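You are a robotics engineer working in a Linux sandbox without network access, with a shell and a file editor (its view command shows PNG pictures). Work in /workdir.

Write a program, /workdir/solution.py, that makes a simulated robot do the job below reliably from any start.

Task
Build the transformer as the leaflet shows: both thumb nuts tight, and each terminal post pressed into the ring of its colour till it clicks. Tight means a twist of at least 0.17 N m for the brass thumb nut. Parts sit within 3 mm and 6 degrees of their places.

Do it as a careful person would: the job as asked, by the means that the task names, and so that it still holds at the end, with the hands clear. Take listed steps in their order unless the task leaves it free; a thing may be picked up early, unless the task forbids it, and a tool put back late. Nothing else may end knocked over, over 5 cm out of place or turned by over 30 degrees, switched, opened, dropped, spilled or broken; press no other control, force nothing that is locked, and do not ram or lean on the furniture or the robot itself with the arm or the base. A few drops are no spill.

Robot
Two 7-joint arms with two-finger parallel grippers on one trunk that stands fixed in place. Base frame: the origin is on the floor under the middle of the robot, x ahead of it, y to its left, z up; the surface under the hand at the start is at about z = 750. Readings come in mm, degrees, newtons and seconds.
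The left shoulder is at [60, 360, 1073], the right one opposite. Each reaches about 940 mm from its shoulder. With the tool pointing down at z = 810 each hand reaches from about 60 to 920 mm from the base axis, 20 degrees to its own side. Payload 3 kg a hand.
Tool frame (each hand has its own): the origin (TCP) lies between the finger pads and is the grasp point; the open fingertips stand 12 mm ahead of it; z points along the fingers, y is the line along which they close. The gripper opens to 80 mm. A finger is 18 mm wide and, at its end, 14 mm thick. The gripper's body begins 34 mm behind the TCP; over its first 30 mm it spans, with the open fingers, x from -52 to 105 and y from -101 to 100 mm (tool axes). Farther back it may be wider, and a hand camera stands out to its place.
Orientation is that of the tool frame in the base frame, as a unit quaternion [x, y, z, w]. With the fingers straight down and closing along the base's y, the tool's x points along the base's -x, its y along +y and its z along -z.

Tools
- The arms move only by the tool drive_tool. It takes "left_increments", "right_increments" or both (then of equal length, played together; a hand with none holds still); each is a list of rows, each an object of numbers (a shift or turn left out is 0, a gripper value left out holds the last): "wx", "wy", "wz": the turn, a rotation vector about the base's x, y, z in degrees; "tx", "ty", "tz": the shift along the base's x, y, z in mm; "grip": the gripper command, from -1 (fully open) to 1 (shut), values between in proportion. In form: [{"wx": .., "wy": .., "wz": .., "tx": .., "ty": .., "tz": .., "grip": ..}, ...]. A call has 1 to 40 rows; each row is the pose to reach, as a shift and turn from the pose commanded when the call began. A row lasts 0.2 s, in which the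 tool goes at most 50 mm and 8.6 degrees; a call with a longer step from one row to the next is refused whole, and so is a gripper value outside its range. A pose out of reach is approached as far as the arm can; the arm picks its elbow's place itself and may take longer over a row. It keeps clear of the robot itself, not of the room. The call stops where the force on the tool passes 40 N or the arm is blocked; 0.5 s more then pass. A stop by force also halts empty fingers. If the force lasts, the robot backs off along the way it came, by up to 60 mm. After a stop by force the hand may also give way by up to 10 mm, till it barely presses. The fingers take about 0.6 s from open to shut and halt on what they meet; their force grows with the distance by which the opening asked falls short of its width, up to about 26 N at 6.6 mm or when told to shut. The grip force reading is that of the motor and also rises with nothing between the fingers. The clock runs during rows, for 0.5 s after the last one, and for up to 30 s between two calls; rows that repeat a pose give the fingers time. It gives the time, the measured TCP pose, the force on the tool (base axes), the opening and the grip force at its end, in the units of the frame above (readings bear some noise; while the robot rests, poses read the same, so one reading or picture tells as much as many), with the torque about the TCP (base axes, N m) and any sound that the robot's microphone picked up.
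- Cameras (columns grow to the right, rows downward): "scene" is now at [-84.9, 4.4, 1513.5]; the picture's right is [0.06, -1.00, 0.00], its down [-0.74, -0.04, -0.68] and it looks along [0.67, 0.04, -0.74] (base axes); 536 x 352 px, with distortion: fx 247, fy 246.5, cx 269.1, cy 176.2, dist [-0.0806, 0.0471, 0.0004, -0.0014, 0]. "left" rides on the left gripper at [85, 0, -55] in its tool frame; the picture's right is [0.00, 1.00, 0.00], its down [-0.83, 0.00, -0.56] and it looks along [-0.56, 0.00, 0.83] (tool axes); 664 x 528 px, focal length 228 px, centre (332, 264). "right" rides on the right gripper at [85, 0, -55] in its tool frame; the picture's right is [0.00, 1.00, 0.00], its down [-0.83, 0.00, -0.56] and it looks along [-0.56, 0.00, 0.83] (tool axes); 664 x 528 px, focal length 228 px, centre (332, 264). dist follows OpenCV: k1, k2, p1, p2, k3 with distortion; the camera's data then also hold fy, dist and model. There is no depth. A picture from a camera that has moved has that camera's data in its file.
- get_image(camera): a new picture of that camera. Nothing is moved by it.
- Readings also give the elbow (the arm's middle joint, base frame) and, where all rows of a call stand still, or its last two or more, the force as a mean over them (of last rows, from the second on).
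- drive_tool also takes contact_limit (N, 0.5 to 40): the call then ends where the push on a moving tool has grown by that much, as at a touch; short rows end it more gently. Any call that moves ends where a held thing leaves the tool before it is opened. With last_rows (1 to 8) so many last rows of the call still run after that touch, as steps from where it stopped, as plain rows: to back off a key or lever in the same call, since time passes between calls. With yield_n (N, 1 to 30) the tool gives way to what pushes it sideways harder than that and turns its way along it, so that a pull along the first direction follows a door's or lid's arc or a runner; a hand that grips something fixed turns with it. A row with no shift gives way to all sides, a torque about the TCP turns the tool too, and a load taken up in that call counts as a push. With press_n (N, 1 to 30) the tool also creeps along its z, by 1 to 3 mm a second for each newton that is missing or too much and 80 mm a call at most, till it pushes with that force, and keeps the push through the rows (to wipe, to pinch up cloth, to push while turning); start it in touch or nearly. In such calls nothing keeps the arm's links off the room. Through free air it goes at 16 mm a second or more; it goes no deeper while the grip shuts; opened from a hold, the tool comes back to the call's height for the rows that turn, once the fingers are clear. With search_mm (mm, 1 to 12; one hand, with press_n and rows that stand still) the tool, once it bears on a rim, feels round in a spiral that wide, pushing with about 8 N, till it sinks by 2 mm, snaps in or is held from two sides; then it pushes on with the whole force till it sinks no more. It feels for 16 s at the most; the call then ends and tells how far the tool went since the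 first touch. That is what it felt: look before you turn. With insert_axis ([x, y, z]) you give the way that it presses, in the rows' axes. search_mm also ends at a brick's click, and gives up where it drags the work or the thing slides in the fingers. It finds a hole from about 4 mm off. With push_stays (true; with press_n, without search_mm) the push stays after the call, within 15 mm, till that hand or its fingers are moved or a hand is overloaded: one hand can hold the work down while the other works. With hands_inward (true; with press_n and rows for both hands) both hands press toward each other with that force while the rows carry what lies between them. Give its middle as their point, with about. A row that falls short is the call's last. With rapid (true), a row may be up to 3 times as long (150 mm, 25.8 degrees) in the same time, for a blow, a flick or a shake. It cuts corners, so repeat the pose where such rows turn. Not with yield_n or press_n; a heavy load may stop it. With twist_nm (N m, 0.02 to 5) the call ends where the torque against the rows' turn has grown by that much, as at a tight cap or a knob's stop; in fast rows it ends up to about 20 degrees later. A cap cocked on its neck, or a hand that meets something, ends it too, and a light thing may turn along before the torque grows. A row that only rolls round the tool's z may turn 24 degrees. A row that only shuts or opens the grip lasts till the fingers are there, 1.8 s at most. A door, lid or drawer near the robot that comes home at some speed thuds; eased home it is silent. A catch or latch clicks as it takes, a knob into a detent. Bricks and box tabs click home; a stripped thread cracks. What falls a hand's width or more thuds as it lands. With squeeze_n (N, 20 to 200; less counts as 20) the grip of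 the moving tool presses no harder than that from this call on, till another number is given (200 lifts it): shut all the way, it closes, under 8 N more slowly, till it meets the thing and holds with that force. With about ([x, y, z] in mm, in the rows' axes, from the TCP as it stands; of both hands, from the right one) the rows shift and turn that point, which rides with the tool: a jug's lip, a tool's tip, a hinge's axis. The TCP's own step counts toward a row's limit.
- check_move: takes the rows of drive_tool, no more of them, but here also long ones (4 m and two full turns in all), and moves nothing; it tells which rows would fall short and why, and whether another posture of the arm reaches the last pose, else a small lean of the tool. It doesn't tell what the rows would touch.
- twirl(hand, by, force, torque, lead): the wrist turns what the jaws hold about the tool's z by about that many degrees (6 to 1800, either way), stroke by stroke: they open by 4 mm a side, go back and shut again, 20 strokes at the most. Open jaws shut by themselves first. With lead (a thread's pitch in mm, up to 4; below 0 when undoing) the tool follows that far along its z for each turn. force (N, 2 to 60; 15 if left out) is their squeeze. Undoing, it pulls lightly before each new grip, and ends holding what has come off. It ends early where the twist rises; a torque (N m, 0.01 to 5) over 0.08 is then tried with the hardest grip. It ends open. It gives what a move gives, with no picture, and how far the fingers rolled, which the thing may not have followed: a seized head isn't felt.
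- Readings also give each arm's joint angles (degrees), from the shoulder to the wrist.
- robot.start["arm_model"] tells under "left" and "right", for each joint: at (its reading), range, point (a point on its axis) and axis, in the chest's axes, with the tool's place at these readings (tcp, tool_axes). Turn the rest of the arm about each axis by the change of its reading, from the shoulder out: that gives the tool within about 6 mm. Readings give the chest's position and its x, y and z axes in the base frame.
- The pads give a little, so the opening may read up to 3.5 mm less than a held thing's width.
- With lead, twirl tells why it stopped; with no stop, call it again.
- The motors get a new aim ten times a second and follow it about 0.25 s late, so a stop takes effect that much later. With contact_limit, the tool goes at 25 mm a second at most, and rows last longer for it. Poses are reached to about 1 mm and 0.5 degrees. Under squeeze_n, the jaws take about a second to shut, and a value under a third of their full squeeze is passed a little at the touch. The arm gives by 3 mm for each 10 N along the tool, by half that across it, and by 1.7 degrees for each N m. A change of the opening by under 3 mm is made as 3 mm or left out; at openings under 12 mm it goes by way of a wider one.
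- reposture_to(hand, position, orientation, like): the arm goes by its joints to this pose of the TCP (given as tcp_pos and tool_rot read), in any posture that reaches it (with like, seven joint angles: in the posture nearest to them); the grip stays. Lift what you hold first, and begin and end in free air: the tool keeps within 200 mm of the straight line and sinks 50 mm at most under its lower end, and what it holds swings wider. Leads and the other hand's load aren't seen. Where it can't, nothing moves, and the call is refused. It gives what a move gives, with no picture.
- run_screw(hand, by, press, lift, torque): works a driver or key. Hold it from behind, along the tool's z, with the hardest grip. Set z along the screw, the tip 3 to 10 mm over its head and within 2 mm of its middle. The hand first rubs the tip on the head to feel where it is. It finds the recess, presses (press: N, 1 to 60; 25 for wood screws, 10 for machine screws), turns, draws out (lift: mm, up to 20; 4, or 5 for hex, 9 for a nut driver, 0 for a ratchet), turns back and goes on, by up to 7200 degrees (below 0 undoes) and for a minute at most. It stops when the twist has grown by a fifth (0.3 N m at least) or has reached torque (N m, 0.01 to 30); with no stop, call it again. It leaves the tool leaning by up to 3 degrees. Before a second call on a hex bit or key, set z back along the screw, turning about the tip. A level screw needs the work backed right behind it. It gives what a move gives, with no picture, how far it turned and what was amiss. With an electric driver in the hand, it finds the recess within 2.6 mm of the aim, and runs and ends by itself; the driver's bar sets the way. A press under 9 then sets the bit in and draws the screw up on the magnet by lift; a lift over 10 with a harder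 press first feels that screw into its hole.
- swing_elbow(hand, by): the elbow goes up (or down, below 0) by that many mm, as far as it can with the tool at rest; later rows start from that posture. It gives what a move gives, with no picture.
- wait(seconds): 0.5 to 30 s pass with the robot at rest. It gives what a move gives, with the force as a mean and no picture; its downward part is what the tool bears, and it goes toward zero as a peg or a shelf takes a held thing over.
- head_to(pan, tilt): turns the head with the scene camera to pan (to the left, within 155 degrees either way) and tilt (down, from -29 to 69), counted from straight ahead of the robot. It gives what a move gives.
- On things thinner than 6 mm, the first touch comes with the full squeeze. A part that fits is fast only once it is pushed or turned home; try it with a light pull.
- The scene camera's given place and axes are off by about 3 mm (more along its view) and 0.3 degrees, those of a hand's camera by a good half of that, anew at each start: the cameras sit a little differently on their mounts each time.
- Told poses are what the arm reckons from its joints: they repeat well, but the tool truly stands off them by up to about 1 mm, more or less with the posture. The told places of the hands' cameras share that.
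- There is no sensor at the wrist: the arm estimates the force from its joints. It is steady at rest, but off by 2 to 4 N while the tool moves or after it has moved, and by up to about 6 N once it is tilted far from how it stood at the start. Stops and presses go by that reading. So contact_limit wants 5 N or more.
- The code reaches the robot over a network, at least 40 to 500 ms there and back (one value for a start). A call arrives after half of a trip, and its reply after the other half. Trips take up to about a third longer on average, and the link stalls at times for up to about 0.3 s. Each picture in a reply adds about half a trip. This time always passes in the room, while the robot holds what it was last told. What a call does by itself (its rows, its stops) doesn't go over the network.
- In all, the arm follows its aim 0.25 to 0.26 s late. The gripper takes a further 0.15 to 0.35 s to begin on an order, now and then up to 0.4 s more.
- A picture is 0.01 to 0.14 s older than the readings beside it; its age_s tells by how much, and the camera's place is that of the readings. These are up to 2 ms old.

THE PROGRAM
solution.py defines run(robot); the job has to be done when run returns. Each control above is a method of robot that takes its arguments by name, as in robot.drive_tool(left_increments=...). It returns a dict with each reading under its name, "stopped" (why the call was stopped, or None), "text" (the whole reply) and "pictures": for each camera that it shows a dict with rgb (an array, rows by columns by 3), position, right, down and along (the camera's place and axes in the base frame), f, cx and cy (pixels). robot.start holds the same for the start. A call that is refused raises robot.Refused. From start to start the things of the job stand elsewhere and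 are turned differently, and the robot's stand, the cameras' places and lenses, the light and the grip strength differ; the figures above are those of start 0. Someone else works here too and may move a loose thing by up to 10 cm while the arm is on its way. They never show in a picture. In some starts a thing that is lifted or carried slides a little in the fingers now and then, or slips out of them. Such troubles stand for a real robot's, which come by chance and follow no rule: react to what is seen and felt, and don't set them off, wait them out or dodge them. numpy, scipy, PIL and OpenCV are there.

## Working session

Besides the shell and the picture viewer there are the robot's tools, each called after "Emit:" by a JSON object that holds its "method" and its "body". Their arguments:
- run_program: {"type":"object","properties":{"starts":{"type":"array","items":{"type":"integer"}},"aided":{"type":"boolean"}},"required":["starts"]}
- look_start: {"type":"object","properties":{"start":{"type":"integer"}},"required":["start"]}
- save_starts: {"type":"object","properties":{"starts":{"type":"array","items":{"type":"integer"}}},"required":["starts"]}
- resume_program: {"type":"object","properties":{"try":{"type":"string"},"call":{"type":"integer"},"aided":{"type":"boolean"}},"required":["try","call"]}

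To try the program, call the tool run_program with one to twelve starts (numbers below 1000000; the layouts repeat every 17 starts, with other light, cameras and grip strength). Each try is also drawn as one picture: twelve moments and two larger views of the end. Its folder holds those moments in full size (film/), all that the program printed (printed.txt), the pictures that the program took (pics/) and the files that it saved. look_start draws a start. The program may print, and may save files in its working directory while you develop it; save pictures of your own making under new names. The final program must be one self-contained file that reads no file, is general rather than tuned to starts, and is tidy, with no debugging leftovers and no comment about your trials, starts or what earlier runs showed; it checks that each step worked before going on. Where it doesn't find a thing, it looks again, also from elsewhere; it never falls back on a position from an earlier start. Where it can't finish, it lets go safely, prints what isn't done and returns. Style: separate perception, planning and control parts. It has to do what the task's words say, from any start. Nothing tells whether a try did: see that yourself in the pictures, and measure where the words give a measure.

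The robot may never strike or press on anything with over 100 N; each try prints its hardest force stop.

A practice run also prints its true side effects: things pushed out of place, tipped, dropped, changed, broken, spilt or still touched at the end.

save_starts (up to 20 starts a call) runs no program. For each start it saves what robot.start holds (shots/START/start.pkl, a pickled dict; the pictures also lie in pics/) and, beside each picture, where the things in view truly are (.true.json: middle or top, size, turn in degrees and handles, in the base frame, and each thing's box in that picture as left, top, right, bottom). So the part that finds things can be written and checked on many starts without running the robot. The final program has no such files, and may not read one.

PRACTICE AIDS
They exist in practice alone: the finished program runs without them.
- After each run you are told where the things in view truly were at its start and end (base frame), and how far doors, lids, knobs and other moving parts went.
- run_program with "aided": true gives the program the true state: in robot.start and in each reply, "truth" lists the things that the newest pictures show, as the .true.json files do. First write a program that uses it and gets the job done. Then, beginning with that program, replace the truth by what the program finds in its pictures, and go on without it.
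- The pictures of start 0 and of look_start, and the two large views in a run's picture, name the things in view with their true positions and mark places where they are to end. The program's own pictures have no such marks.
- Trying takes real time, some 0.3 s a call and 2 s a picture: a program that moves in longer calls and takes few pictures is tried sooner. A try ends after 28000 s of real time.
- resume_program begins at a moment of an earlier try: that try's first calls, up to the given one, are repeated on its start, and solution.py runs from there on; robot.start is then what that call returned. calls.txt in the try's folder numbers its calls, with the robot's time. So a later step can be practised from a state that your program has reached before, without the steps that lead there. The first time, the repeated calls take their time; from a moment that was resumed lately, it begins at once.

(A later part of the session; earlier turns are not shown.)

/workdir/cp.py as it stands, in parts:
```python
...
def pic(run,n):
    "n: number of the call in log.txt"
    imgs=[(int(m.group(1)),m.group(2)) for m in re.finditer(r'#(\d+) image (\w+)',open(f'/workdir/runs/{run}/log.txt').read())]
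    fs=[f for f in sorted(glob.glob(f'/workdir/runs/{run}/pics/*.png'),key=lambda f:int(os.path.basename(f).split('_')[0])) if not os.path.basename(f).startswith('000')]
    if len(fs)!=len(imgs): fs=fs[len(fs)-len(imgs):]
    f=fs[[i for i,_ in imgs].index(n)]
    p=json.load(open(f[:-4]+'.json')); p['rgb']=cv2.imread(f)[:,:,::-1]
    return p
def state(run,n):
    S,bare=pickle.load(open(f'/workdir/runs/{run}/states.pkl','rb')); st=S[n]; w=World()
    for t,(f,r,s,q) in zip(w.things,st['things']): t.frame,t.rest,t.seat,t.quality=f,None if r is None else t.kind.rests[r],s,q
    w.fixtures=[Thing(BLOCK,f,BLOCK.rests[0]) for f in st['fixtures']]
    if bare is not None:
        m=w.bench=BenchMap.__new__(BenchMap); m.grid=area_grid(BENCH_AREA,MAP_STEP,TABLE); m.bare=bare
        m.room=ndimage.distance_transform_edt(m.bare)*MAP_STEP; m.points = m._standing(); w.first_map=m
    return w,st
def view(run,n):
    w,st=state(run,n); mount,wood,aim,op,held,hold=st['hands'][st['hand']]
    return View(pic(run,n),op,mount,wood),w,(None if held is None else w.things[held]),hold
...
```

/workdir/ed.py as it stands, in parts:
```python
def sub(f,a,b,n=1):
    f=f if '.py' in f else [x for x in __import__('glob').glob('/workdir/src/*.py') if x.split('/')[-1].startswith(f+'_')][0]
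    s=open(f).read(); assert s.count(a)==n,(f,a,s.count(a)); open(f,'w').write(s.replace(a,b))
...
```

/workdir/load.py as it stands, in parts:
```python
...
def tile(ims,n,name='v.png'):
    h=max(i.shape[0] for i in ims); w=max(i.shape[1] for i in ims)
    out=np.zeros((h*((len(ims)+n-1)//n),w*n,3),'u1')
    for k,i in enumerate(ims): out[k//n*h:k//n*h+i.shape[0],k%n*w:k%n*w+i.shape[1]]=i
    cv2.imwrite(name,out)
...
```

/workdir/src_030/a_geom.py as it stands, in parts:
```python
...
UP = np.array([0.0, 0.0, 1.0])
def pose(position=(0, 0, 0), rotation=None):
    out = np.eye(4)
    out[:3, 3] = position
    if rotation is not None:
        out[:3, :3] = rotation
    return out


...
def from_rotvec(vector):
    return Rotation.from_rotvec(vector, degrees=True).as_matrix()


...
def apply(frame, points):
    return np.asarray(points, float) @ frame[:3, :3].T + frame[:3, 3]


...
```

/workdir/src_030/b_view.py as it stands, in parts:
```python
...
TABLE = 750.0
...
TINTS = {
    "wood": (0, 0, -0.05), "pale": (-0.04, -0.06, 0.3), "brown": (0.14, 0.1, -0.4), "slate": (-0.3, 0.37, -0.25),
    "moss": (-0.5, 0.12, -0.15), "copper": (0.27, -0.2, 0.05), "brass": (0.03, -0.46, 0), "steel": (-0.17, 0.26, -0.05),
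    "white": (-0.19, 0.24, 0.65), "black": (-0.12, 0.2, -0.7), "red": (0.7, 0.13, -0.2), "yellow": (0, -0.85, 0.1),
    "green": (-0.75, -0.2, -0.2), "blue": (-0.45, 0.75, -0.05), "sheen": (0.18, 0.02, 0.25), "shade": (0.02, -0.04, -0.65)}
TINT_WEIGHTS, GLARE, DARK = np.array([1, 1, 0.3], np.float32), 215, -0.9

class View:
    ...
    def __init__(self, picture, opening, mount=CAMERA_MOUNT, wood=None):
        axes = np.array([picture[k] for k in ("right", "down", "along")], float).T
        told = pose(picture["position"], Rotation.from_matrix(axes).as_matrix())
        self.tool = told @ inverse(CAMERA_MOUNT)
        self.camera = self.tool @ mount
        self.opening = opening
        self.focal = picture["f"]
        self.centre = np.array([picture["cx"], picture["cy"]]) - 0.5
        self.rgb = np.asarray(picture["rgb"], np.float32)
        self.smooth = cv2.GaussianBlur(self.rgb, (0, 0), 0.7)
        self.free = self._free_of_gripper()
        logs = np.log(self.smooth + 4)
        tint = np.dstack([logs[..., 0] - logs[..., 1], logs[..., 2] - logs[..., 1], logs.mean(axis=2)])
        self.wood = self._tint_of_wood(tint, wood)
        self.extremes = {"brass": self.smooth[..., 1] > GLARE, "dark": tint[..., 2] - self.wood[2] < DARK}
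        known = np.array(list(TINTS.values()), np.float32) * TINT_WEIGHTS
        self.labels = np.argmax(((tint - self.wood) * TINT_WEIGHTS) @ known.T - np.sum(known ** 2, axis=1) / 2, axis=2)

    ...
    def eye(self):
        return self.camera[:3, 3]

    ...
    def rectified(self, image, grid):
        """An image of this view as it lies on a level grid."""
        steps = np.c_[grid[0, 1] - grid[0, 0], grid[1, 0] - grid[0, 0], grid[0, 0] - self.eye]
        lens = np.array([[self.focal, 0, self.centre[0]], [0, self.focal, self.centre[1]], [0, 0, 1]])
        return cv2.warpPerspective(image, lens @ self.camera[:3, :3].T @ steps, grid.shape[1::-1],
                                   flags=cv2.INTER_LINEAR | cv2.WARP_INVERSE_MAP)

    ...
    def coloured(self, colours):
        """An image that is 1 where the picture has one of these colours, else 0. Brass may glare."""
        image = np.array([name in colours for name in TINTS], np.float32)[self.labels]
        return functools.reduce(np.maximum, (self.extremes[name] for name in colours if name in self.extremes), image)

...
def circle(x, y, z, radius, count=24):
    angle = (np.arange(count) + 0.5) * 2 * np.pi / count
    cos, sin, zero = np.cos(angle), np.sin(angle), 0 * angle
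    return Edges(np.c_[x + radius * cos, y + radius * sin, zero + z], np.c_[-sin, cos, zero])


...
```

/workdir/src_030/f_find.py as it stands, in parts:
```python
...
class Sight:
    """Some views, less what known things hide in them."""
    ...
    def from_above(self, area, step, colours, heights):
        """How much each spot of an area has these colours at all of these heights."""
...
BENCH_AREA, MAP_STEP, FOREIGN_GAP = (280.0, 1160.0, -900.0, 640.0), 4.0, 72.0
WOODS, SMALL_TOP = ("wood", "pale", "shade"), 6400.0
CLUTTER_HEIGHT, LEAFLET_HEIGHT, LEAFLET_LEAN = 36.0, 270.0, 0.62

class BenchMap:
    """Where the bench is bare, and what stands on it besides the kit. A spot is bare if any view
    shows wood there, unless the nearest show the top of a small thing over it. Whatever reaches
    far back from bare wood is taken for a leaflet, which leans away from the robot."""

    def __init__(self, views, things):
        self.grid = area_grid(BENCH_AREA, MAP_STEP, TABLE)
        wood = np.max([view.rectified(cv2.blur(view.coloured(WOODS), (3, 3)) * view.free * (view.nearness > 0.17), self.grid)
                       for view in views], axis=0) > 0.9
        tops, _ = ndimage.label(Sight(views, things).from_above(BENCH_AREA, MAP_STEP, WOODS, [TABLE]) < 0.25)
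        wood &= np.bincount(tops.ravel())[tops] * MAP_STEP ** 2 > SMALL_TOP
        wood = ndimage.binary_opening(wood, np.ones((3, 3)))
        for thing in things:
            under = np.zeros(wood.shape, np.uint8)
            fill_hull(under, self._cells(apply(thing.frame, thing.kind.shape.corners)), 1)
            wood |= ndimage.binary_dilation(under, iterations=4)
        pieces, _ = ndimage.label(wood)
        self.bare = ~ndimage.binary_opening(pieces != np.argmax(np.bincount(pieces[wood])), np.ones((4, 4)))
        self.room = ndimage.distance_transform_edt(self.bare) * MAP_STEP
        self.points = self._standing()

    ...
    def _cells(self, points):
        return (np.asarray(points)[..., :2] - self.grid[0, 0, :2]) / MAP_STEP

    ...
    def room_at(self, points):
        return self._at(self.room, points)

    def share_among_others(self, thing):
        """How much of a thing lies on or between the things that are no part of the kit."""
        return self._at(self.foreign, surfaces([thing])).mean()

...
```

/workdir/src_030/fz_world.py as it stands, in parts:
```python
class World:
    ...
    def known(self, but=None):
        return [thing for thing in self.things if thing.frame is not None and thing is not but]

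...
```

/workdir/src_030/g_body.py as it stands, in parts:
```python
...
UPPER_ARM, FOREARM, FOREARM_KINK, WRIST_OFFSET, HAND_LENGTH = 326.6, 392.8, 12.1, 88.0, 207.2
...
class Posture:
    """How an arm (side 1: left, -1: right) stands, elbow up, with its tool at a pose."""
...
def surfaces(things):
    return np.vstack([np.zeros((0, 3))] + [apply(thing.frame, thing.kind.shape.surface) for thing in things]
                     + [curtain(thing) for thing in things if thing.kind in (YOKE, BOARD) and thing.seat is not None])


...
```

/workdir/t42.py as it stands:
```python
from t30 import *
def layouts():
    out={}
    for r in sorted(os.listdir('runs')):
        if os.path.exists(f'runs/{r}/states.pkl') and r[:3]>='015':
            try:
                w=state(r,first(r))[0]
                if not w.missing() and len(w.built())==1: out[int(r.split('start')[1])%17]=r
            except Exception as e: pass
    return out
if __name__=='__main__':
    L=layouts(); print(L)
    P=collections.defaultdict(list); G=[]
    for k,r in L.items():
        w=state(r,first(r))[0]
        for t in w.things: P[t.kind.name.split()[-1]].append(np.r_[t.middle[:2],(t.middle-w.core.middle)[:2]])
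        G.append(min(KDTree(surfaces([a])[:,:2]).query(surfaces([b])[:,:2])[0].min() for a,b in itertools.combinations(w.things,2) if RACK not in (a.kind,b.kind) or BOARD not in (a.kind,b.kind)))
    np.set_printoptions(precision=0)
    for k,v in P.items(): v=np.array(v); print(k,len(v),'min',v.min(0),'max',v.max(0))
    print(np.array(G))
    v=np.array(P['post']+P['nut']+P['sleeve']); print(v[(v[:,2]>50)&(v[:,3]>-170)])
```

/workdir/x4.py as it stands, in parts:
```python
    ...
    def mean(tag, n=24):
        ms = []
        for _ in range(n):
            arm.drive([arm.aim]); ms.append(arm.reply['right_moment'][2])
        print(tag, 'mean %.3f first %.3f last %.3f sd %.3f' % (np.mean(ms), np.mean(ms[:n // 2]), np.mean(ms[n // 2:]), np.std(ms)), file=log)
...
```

View /workdir/v.png

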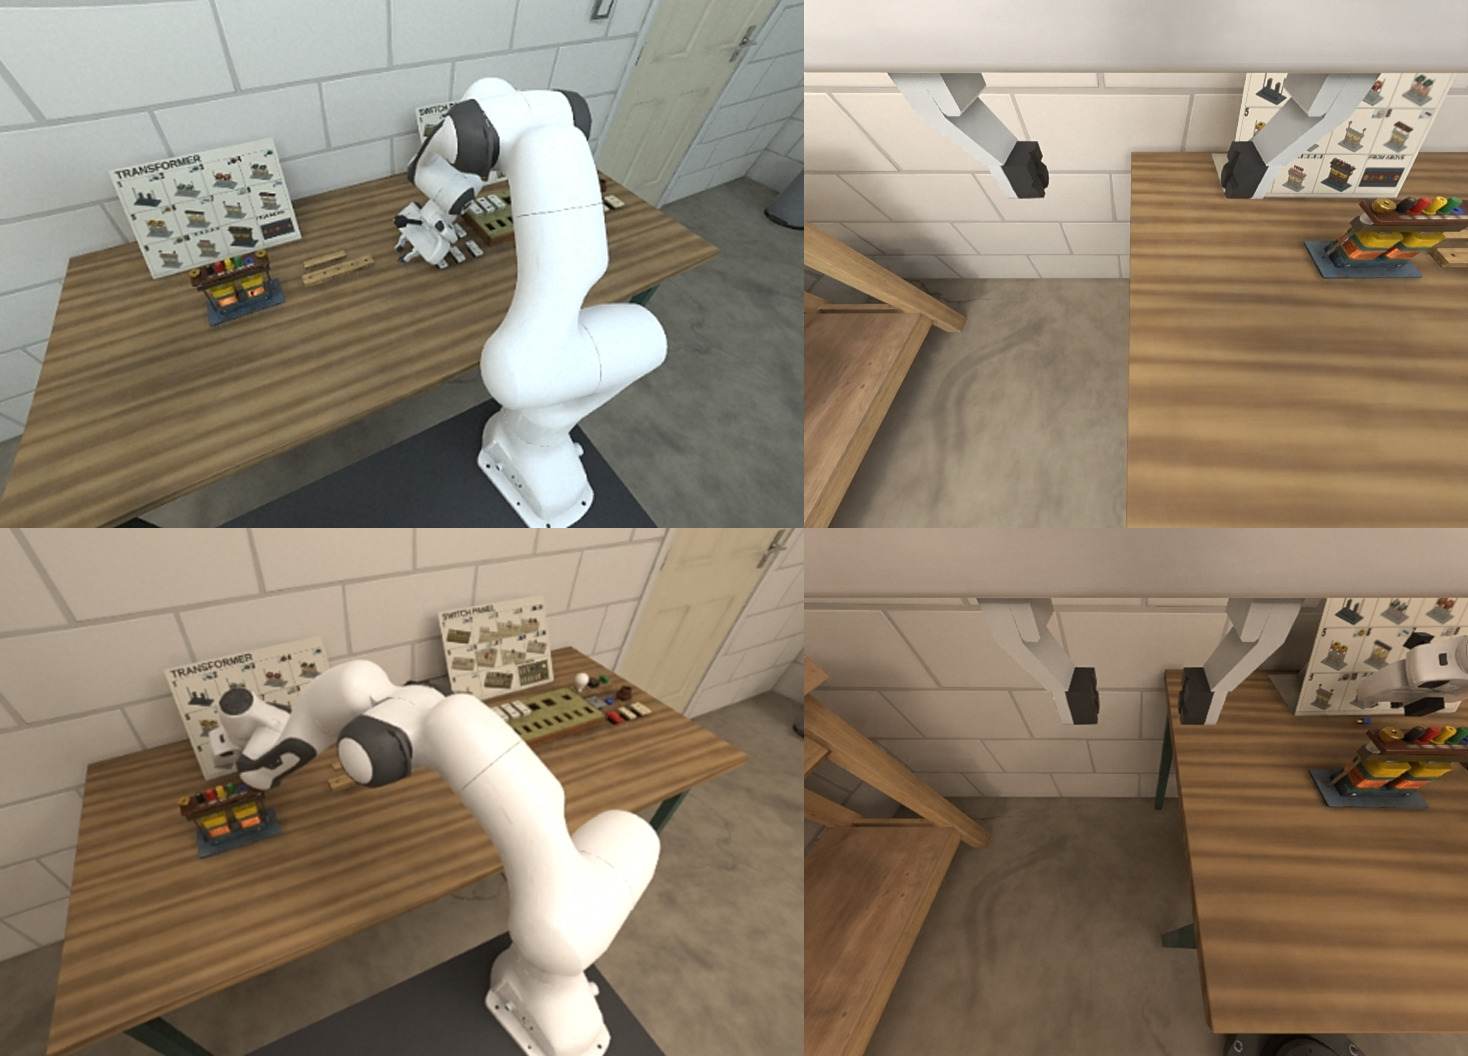

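```bash
cd /workdir; cat load.py t60.py; cat > t62.py <<'E'
from cp import *
w,st=state('031_start1717',639)
m=w.bench
img=np.dstack([m.bare*200]*3).astype(np.uint8)
img[m.foreign]=img[m.foreign]//2+np.array([0,0,100],np.uint8)
for p in surfaces(w.known()):
    c=m._cells(p).astype(int); img[c[1],c[0]]=(0,160,0)
img=cv2.resize(img.transpose(1,0,2)[::-1,::-1],None,fx=2,fy=2,interpolation=cv2.INTER_NEAREST)
a=pic('031_start1717',639)['rgb'][::-1,::-1,::-1]; b=pic('031_start1717',17)['rgb'][::-1,::-1,::-1]
cv2.imwrite('v.png',np.vstack([np.hstack([a,b]),np.pad(img,((0,0),(0,1328-img.shape[1]),(0,0)))]))
E
OMP_NUM_THREADS=1 python t62.py
```

```text
import glob,pickle,json,sys
for _f in sorted(glob.glob('/workdir/src/*.py')): exec(compile(open(_f).read(),_f,'exec'))
np.set_printoptions(precision=2,suppress=True,linewidth=160)
def gam(im,g=0.7): return (255*(np.clip(im,0,255)/255.)**g).astype('u1')
def draw(view,edges_list,z=4,pad=15,size=None):
    P=[view.project(e.points) for e in edges_list]; A=np.vstack(P)
    lo=np.maximum(np.floor(A.min(0)-pad),0).astype(int); hi=np.minimum(np.ceil(A.max(0)+pad),[664,528]).astype(int)
    if (hi-lo).min()<5: lo=np.array([0,0]);hi=np.array([664,528])
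    if size: z=size/max(hi-lo)
    im=gam(cv2.resize(view.rgb[lo[1]:hi[1],lo[0]:hi[0],::-1],None,fx=z,fy=z,interpolation=cv2.INTER_CUBIC))
    for p,c in zip(P,[(255,0,255),(255,255,0),(0,255,0),(0,0,255)]*9):
        for q in p: cv2.circle(im,tuple(np.clip(np.round(((q-lo+.5)*z-.5)*16),-1e6,1e6).astype(int)),18,c,-1,shift=4)
    return im[::-1,::-1]
def tile(ims,n,name='v.png'):
    h=max(i.shape[0] for i in ims); w=max(i.shape[1] for i in ims)
    out=np.zeros((h*((len(ims)+n-1)//n),w*n,3),'u1')
    for k,i in enumerate(ims): out[k//n*h:k//n*h+i.shape[0],k%n*w:k%n*w+i.shape[1]]=i
    cv2.imwrite(name,out)
def shots(run):
    return [(c,o['tag'],o['pictures'][c],o['read'][c+'_opening'],o) for c,o in pickle.load(open(f'runs/{run}/shots.pkl','rb'))]
from t42 import *
import multiprocessing as mp
L=layouts()
def one(run):
    S,_=pickle.load(open(f'runs/{run}/states.pkl','rb')); ns=sorted(k for k in S if k>0)[2:10]
    views=[view(run,n)[0] for n in ns]; w=state(run,first(run))[0]; w.bench=BenchMap(views,w.known())
    print(run,[(t.kind.name,round(w.bench.share_among_others(t),2)) for t in w.things if w.bench.share_among_others(t)>0],round(min(w.bench.room_at(surfaces([t])).min() for t in w.things)),flush=True)
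    im=cv2.cvtColor((w.bench.bare*100+~w.bench.foreign*100).astype('u1'),cv2.COLOR_GRAY2BGR)
    for t in w.known(): cv2.circle(im,tuple(w.bench._cells(t.middle).astype(int)),2,(255,0,0),-1)
    return im.transpose(1,0,2)[::-1,::-1]
with mp.Pool(2) as p: tile(p.map(one,[L[k] for k in sorted(L)])[:16],4)
```

View /workdir/v.png

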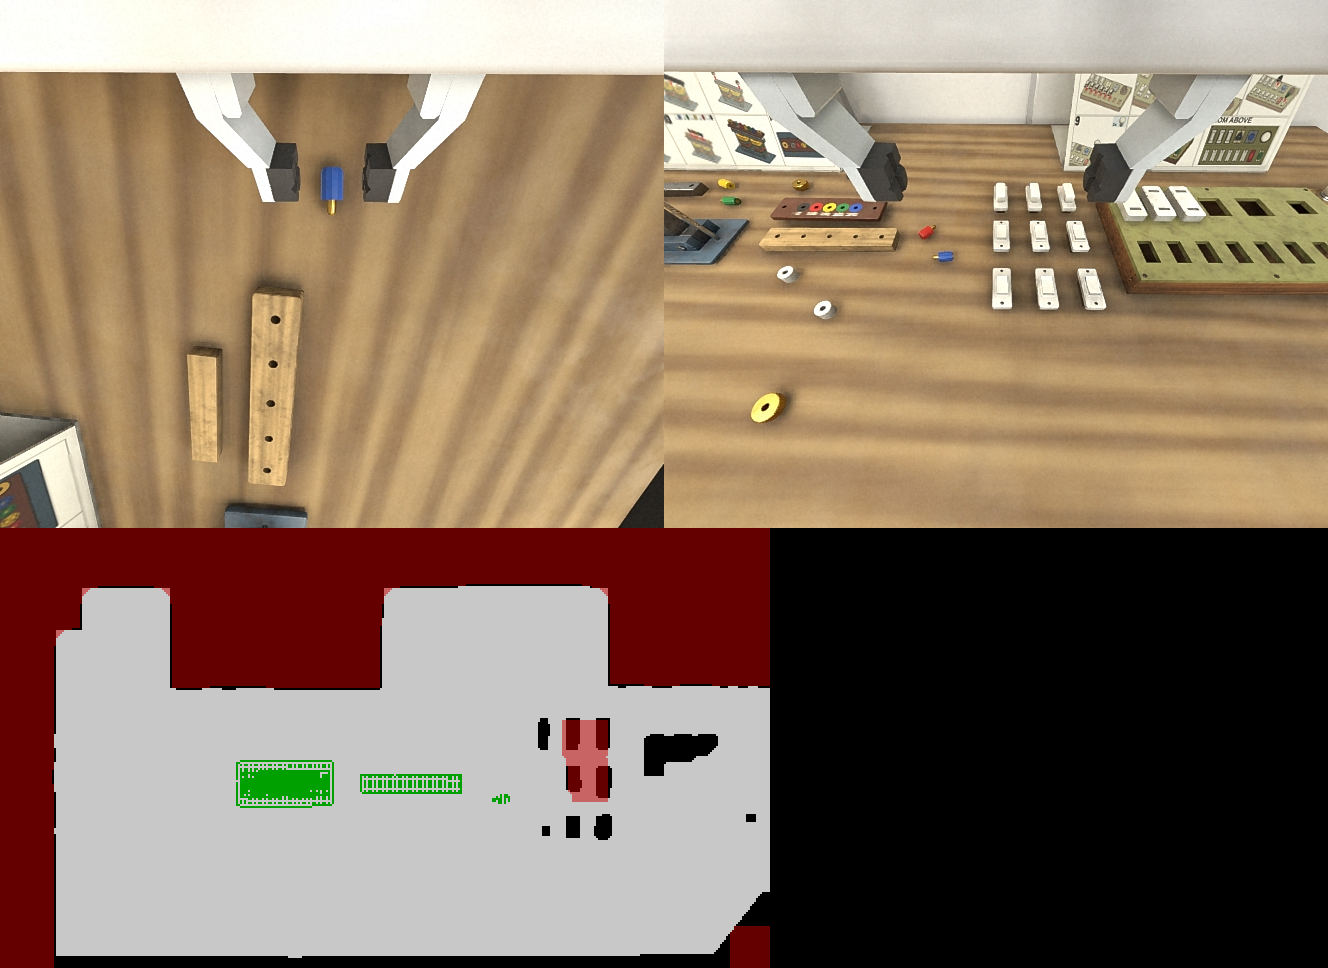

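```bash
cd /workdir; cat t42.py; cat > t63.py <<'E'
from cp import *
def tint(v):
    logs=np.log(v.smooth+4); return np.dstack([logs[...,0]-logs[...,1],logs[...,2]-logs[...,1],logs.mean(2)])-v.wood
ims=[]
for run in ['031_start1717','031_start1733','031_start1722','031_start1726','031_start1718','031_start1719']:
    v=view(run,17)[0]; t=tint(v)
    sc=np.zeros((264,332,3),np.uint8)
    tt=t[v.free>0].reshape(-1,3)
    H,_,_=np.histogram2d(tt[:,1],tt[:,0],bins=(264,332),range=((-.66,.66),(-.83,.83)))
    sc[:]=(np.clip(np.log1p(H)*50,0,255))[...,None]
    for n,(a,b,c) in TINTS.items(): cv2.putText(sc,n[:2],(int((a+.83)*200),int((b+.66)*200)),0,.35,(0,255,255))
    cv2.circle(sc,(166,132),20,(0,0,255))
    d=norm(t[...,:2],axis=2)
    m=np.dstack([(d<0.1)*255,(d<0.14)*255,v.coloured(WOODS)*255]).astype('u1')
    ims+= [cv2.resize(v.rgb.astype('u1')[::-1,::-1,::-1],(332,264)),sc,cv2.resize(m[::-1,::-1],(332,264),interpolation=cv2.INTER_AREA)]
tile(ims,6)
E
OMP_NUM_THREADS=1 python t63.py
```

```text
from t30 import *
def layouts():
    out={}
    for r in sorted(os.listdir('runs')):
        if os.path.exists(f'runs/{r}/states.pkl') and r[:3]>='015':
            try:
                w=state(r,first(r))[0]
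                if not w.missing() and len(w.built())==1: out[int(r.split('start')[1])%17]=r
            except Exception as e: pass
    return out
if __name__=='__main__':
    L=layouts(); print(L)
    P=collections.defaultdict(list); G=[]
    for k,r in L.items():
        w=state(r,first(r))[0]
        for t in w.things: P[t.kind.name.split()[-1]].append(np.r_[t.middle[:2],(t.middle-w.core.middle)[:2]])
        G.append(min(KDTree(surfaces([a])[:,:2]).query(surfaces([b])[:,:2])[0].min() for a,b in itertools.combinations(w.things,2) if RACK not in (a.kind,b.kind) or BOARD not in (a.kind,b.kind)))
    np.set_printoptions(precision=0)
    for k,v in P.items(): v=np.array(v); print(k,len(v),'min',v.min(0),'max',v.max(0))
    print(np.array(G))
    v=np.array(P['post']+P['nut']+P['sleeve']); print(v[(v[:,2]>50)&(v[:,3]>-170)])
```

View /workdir/v.png

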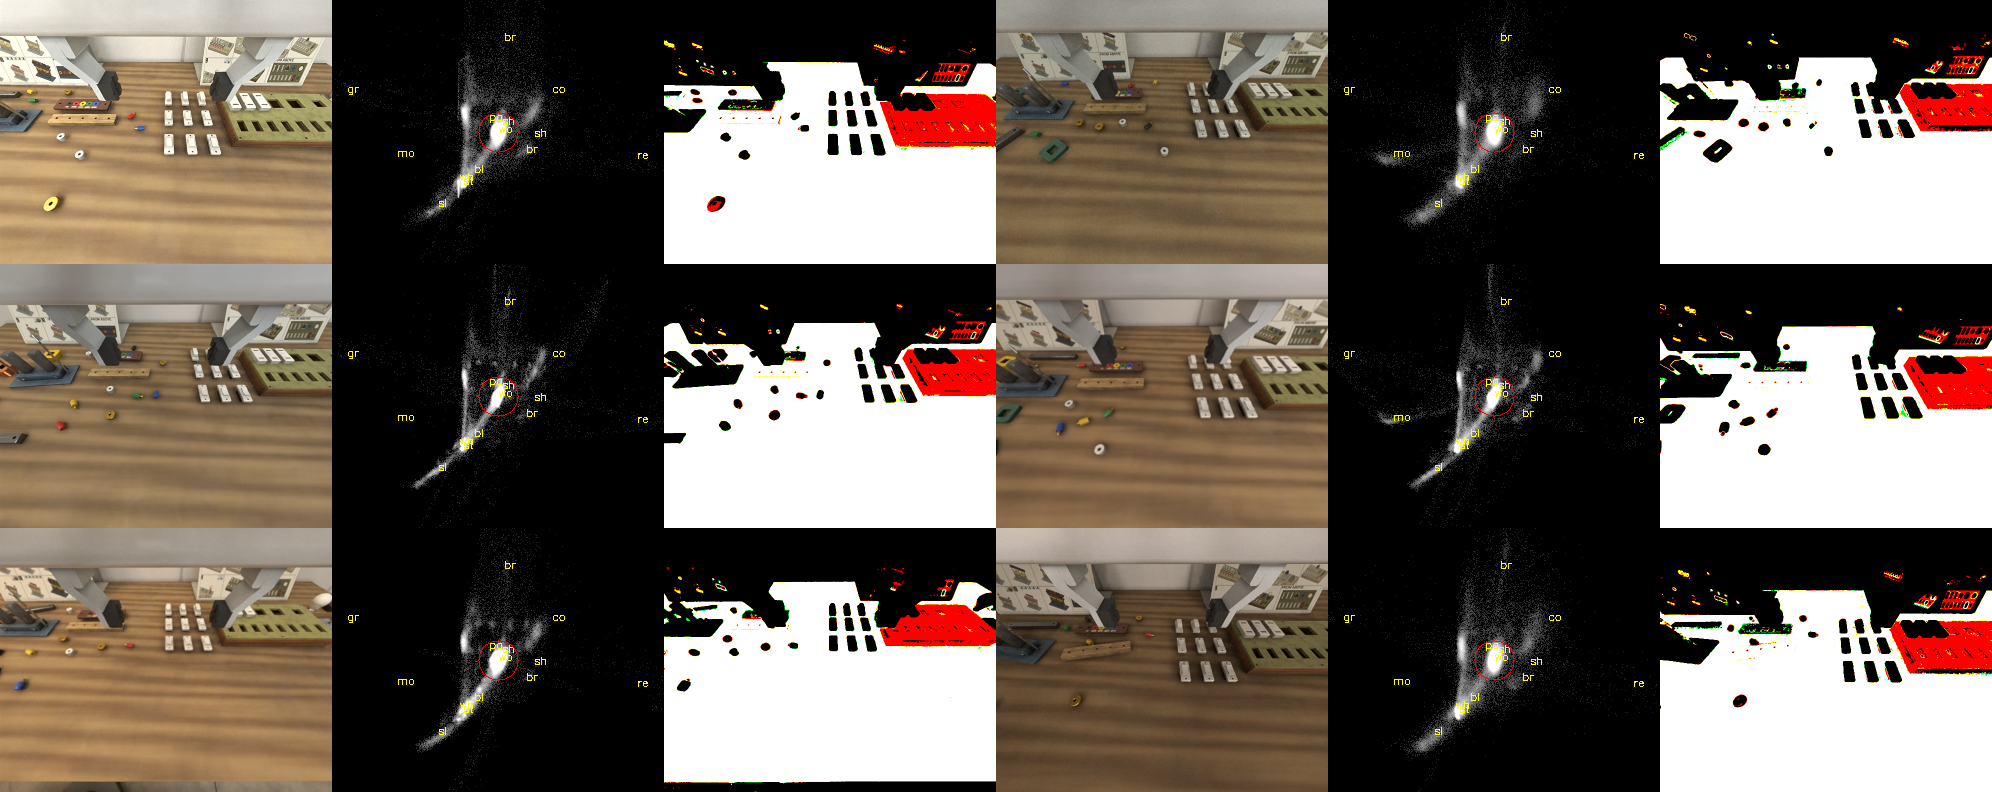

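```bash
cd /workdir; cat ed.py; python - <<'E'
from ed import *
sub('b','''        self.extremes = {''','''        self.wooden = (norm(tint[..., :2] - self.wood[:2], axis=2) < WOOD_SPREAD).astype(np.float32)
        self.extremes = {''')
sub('b','''TINT_WEIGHTS, GLARE, DARK = np.array([1, 1, 0.3], np.float32), 215, -0.9''','''TINT_WEIGHTS, GLARE, DARK, WOOD_SPREAD = np.array([1, 1, 0.3], np.float32), 215, -0.9, 0.12''')
sub('f_','''WOODS, SMALL_TOP = ("wood", "pale", "shade"), 6400.0
''','')
sub('f_','''A spot is bare if any view
    shows wood there, unless the nearest show the top of a small thing over it. Whatever reaches
    far back from bare wood is taken for a leaflet, which leans away from the robot."""''','''A spot is bare if, at each of
    some low heights, a view shows wood through it. Whatever reaches far back from bare wood is
    taken for a leaflet, which leans away from the robot."""''')
sub('f_','''        wood = np.max([view.rectified(cv2.blur(view.coloured(WOODS), (3, 3)) * view.free * (view.nearness > 0.17), self.grid)
                       for view in views], axis=0) > 0.9
        tops, _ = ndimage.label(Sight(views, things).from_above(BENCH_AREA, MAP_STEP, WOODS, [TABLE]) < 0.25)
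        wood &= np.bincount(tops.ravel())[tops] * MAP_STEP ** 2 > SMALL_TOP
''','''        woods = [cv2.blur(view.wooden, (3, 3)) * view.free * (view.nearness > 0.17) for view in views]
        wood = np.all([np.max([view.rectified(image, self.grid + height * UP) for view, image in zip(views, woods)], axis=0) > 0.9
                       for height in (0, 8, 16, 24)], axis=0)
''')
E
cat > t64.py <<'E'
from t42 import *
import multiprocessing as mp
def surveys(run):
    out=[];ims=[]
    for l in open(f'runs/{run}/log.txt'):
        m=re.match(r'  #(\d+) image',l)
        if m: ims.append(int(m.group(1)))
        if l.startswith('SURVEY'): out.append(ims[-8:])
    return out
def one(a):
    run,ns=a
    S,_=pickle.load(open(f'runs/{run}/states.pkl','rb'))
    views=[view(run,n)[0] for n in ns]; nxt=min(k for k in S if k>ns[-1]); w=state(run,nxt)[0]; w.bench=BenchMap(views,w.known())
    print(run,[(t.kind.name,round(w.bench.share_among_others(t),2)) for t in w.known() if w.bench.share_among_others(t)>0],round(min(w.bench.room_at(surfaces([t])).min() for t in w.known())),flush=True)
    im=cv2.cvtColor((w.bench.bare*100+~w.bench.foreign*100).astype('u1'),cv2.COLOR_GRAY2BGR)
    for p in w.bench.points[w.bench.points[:,2]>790]: c=w.bench._cells(p).astype(int); im[c[1],c[0]]=(0,0,min(255,p[2]-700))
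    for t in w.known(): cv2.circle(im,tuple(w.bench._cells(t.middle).astype(int)),2,(255,0,0),-1)
    return im.transpose(1,0,2)[::-1,::-1]
if __name__=='__main__':
    if sys.argv[1]=='first': L=layouts(); jobs=[(L[k],surveys(L[k])[0]) for k in sorted(L)]
    else: jobs=[(r,ns) for r in sorted(os.listdir('runs')) if r[:3]>='027' and os.path.exists(f'runs/{r}/states.pkl') for ns in surveys(r)[1:3] if len(ns)==8][-20:]
    with mp.Pool(2) as p: tile(p.map(one,jobs),4)
E
OMP_NUM_THREADS=1 python t64.py first
```

```text
def sub(f,a,b,n=1):
    f=f if '.py' in f else [x for x in __import__('glob').glob('/workdir/src/*.py') if x.split('/')[-1].startswith(f+'_')][0]
    s=open(f).read(); assert s.count(a)==n,(f,a,s.count(a)); open(f,'w').write(s.replace(a,b))
def cut(f,a,b,new):
    "replace from a up to (not including) b; b=None: to the end"
    f=f if '.py' in f else [x for x in __import__('glob').glob('/workdir/src/*.py') if x.split('/')[-1].startswith(f+'_')][0]
    s=open(f).read(); assert s.count(a)==1,(f,a,s.count(a)); i=s.index(a); j=len(s) if b is None else s.index(b,i+1); open(f,'w').write(s[:i]+new+s[j:])
025_start3 [] 24
031_start1717 [] 25
025_start4 [] 32
031_start1718 [] 39
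031_start1722 [] 44
031_start1719 [] 14
018_start6 [] 32
031_start1726 [] 20
018_start7 [] 39
027_start10 [] 32
026_start8 [] 16
030_start1711 [] 16
018_start12 [] 28
030_start1715 [] 20
027_start13 [] 24
031_start1733 [] 24
026_start14 [] 24Traceback (most recent call last):
  File "<stdin>", line 5, in <module>
  File "/workdir/ed.py", line 2, in sub
    f=f if '.py' in f else [x for x in __import__('glob').glob('/workdir/src/*.py') if x.split('/')[-1].startswith(f+'_')][0]
                           ~~~~~~~~~~~~~~~~~~~~~~~~~~~~~~~~~~~~~~~~~~~~~~~~~~~~~~~~~~~~~~~~~~~~~~~~~~~~~~~~~~~~~~~~~~~~~~~^^^
IndexError: list index out of range
```

View /workdir/v.png

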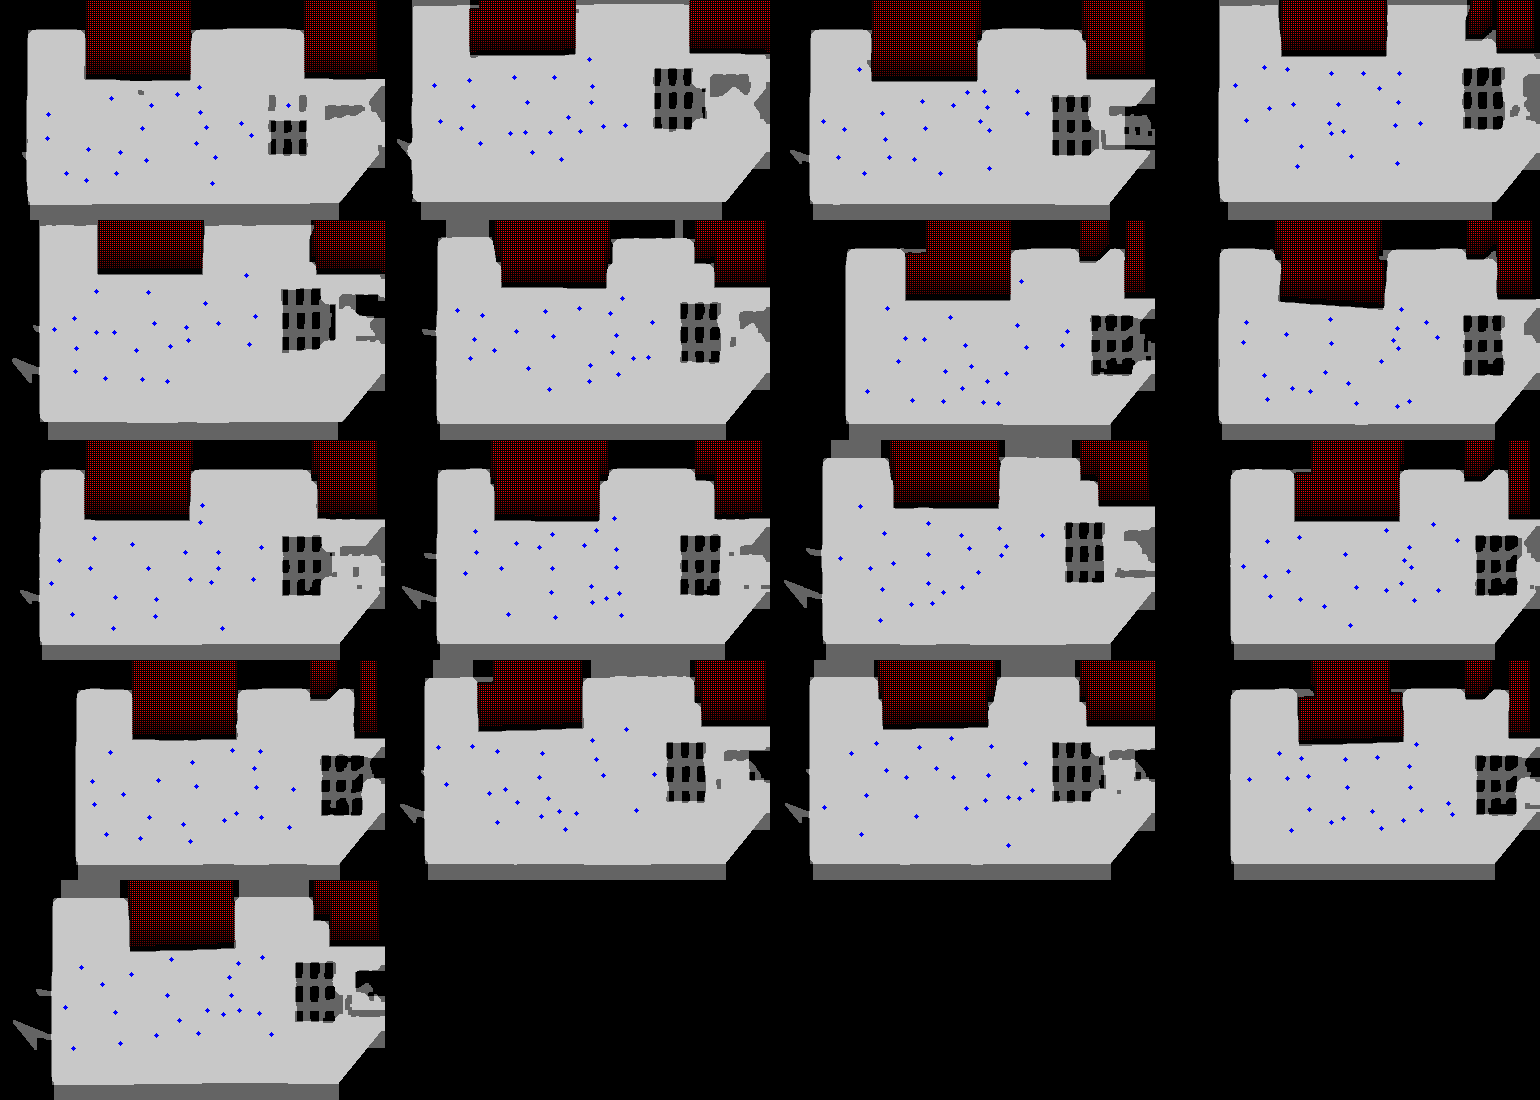

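```bash
cd /workdir; python - <<'E'
from ed import *
sub('f','''WOODS, SMALL_TOP = ("wood", "pale", "shade"), 6400.0
''','')
sub('f','''A spot is bare if any view
    shows wood there, unless the nearest show the top of a small thing over it. Whatever reaches
    far back from bare wood is taken for a leaflet, which leans away from the robot."""''','''A spot is bare if, at each of
    some low heights, a view shows wood through it. Whatever reaches far back from bare wood is
    taken for a leaflet, which leans away from the robot."""''')
sub('f','''        wood = np.max([view.rectified(cv2.blur(view.coloured(WOODS), (3, 3)) * view.free * (view.nearness > 0.17), self.grid)
                       for view in views], axis=0) > 0.9
        tops, _ = ndimage.label(Sight(views, things).from_above(BENCH_AREA, MAP_STEP, WOODS, [TABLE]) < 0.25)
        wood &= np.bincount(tops.ravel())[tops] * MAP_STEP ** 2 > SMALL_TOP
''','''        woods = [cv2.blur(view.wooden, (3, 3)) * view.free * (view.nearness > 0.17) for view in views]
        wood = np.all([np.max([view.rectified(image, self.grid + height * UP) for view, image in zip(views, woods)], axis=0) > 0.9
                       for height in (0, 8, 16, 24)], axis=0)
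''')
E
OMP_NUM_THREADS=1 python t64.py first | tr '\n' ';'
```

```text
031_start1717 [] 22;025_start3 [] 14;031_start1718 [] 28;025_start4 [] 16;031_start1719 [] 11;031_start1722 [] 40;018_start6 [] 24;031_start1726 [] 14;018_start7 [] 28;027_start10 [] 16;030_start1711 [] 14;026_start8 [] 14;018_start12 [] 16;030_start1715 [] 16;027_start13 [] 16;031_start1733 [] 14;026_start14 [] 14;
```

View /workdir/v.png

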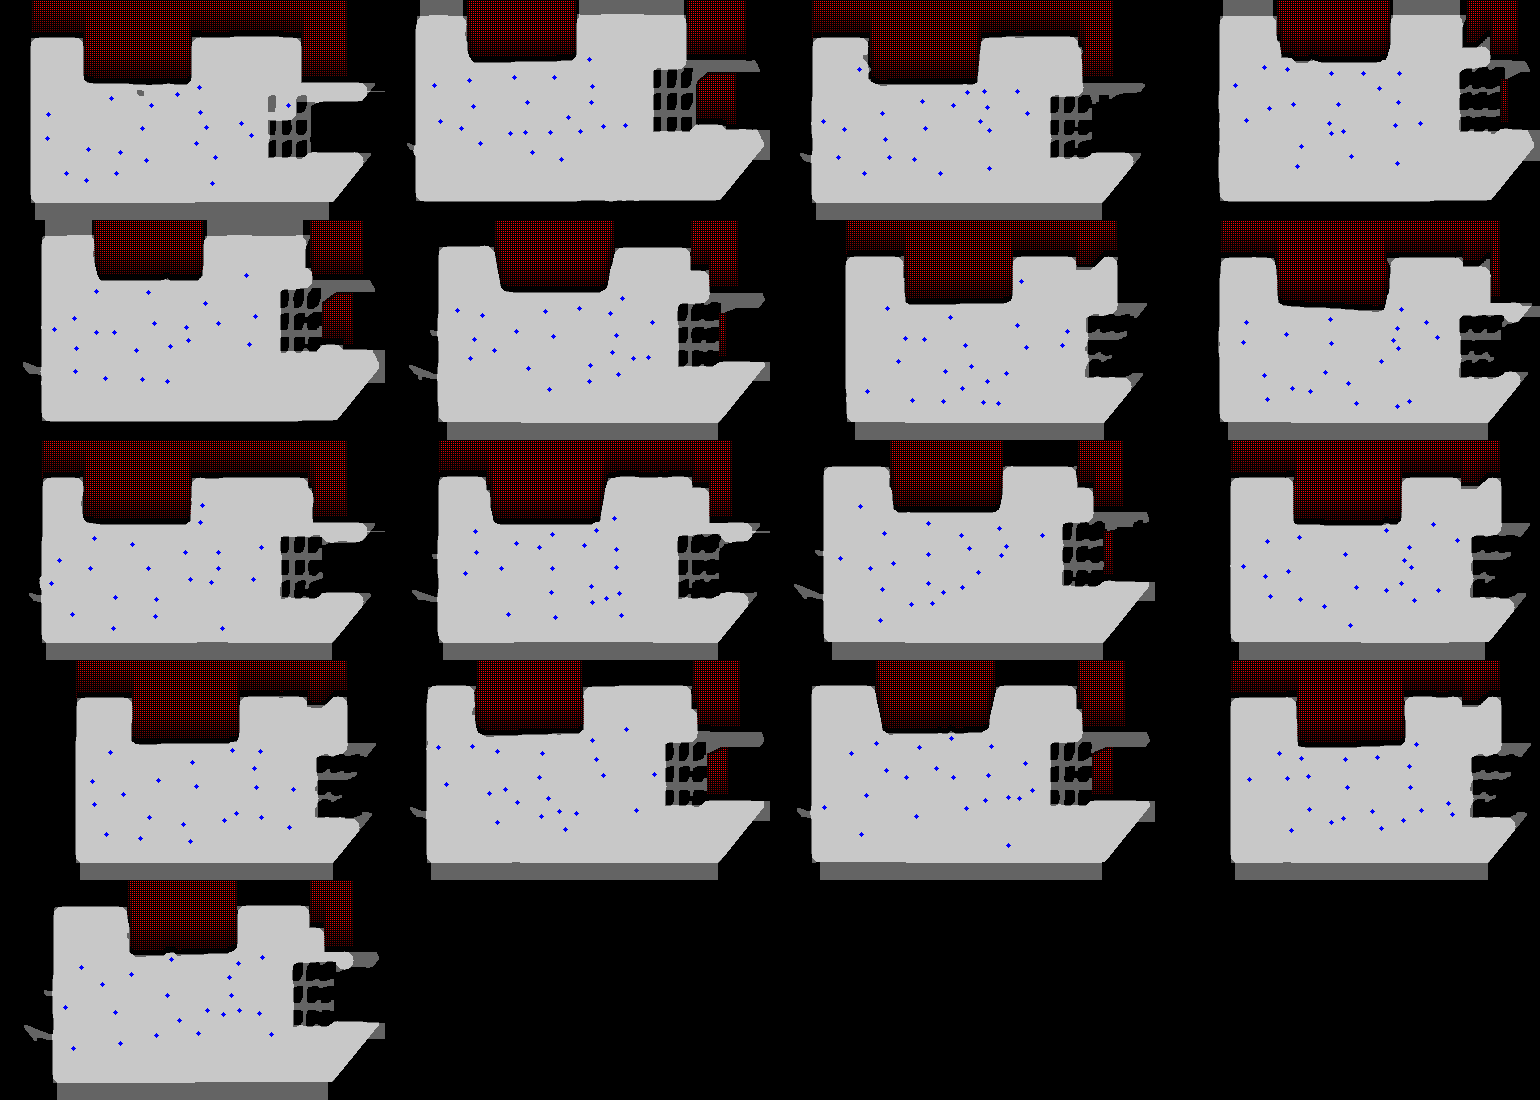

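```bash
cd /workdir; cat > t65.py <<'E'
from load import *
s=pickle.load(open(sorted(glob.glob('shots/*/start.pkl'))[0],'rb'))
def fk(name,q):
    m=s['arm_model'][name]; T=np.eye(4); out=[]
    for j,a in zip(m['joints'],q):
        p,ax=np.array(j['point']),np.array(j['axis']); out.append((apply(T,p)+(0,0,1073),T[:3,:3]@ax))
        T=T@pose(p)@pose(rotation=from_rotvec(ax*(a-j['at'])))@pose(-p)
    return out,pose((0,0,1073))@T@pose(m['tcp'],np.array(m['tool_axes']).T)
if __name__=='__main__':
    print(s['arm_model']['right'].keys())
    for name,side,q in (('right',-1,[20.2,62.6,5.7,65.5,-33.4,29.9,-131.1]),('right',-1,[-10.0,40.0,-3.4,109.3,56.0,65.1,31.6]),('left',1,[9.1,-21.9,8.9,138.5,3.8,63.3,15.7])):
        js,tool=fk(name,q); print(tool[:3,3],tool[:3,2])
        for p,a in js[3:]: print('  ',p,a)
        P=Posture(side,tool); print('model wrist',P.wrist,P.bend, np.cross(tool[:3,2],P.wrist-(tool[:3,3]-HAND_LENGTH*tool[:3,2]))/88)
    js,tool=fk('right',[20.2,62.6,5.7,65.5,-33.4,29.9,-131.1]); P=Posture(-1,tool)
    d=np.array([643,-12,897.])-P.wrist; a=js[5][1]; f=js[4][1]; print('nut: along j6',d@a,'along forearm',d@f,'third',d@np.cross(a,f))
E
python t65.py
```

```text
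dict_keys(['at', 'range', 'point', 'axis', 'slides', 'tcp', 'tool_axes'])Traceback (most recent call last):
  File "/workdir/t65.py", line 12, in <module>
    js,tool=fk(name,q); print(tool[:3,3],tool[:3,2])
            ~~^^^^^^^^
  File "/workdir/t65.py", line 5, in fk
    for j,a in zip(m['joints'],q):
                   ~^^^^^^^^^^
KeyError: 'joints'
```

```bash
cd /workdir; sed -i "s/for j,a in zip(m\['joints'\],q):/for j,a in zip([dict(point=p,axis=x,at=t) for p,x,t in zip(m['point'],m['axis'],m['at'])],q):/" t65.py; python t65.py
```

```text
dict_keys(['at', 'range', 'point', 'axis', 'slides', 'tcp', 'tool_axes'])
[825.7  -29.23 819.1 ] [ 0.47 -0.02 -0.88]
   [ 355.92 -242.41 1145.6 ] [-0.39  0.92  0.09]
   [675.8  -91.28 974.94] [ 0.71  0.36 -0.61]
   [675.8  -91.28 974.94] [-0.65  0.67 -0.36]
   [778.66 -27.69 907.33] [ 0.47 -0.02 -0.88]
model wrist [672.49 -87.7  973.32] 28.351302924935 [-0.61  0.71 -0.34]
[ 618.03 -367.93  783.34] [-0.06  0.76 -0.65]
   [ 321.28 -411.05 1262.19] [ 0.22  0.98 -0.04]
   [ 579.72 -480.03  974.55] [ 0.49 -0.14 -0.86]
   [ 579.72 -480.03  974.55] [0.82 0.41 0.4 ]
   [ 623.73 -443.76  848.29] [-0.06  0.76 -0.65]
model wrist [ 578.58 -480.71  974.13] 63.68450923167603 [0.81 0.41 0.41]
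[ 464.85  222.2  1089.81] [-0. -0. -1.]
   [  16.27  354.09 1396.64] [0.3  0.95 0.06]
   [ 380.58  246.1  1297.04] [-0.86  0.24  0.45]
   [ 380.58  246.1  1297.04] [ 0.27  0.96 -0.  ]
   [ 465.11  222.28 1189.81] [0. 0. 1.]
model wrist [ 381.91  250.66 1297.15] 63.237057068424676 [ 0.32  0.95 -0.  ]
nut: along j6 97.266777734811 along forearm 52.924048583391524 third 12.778872833927881
```

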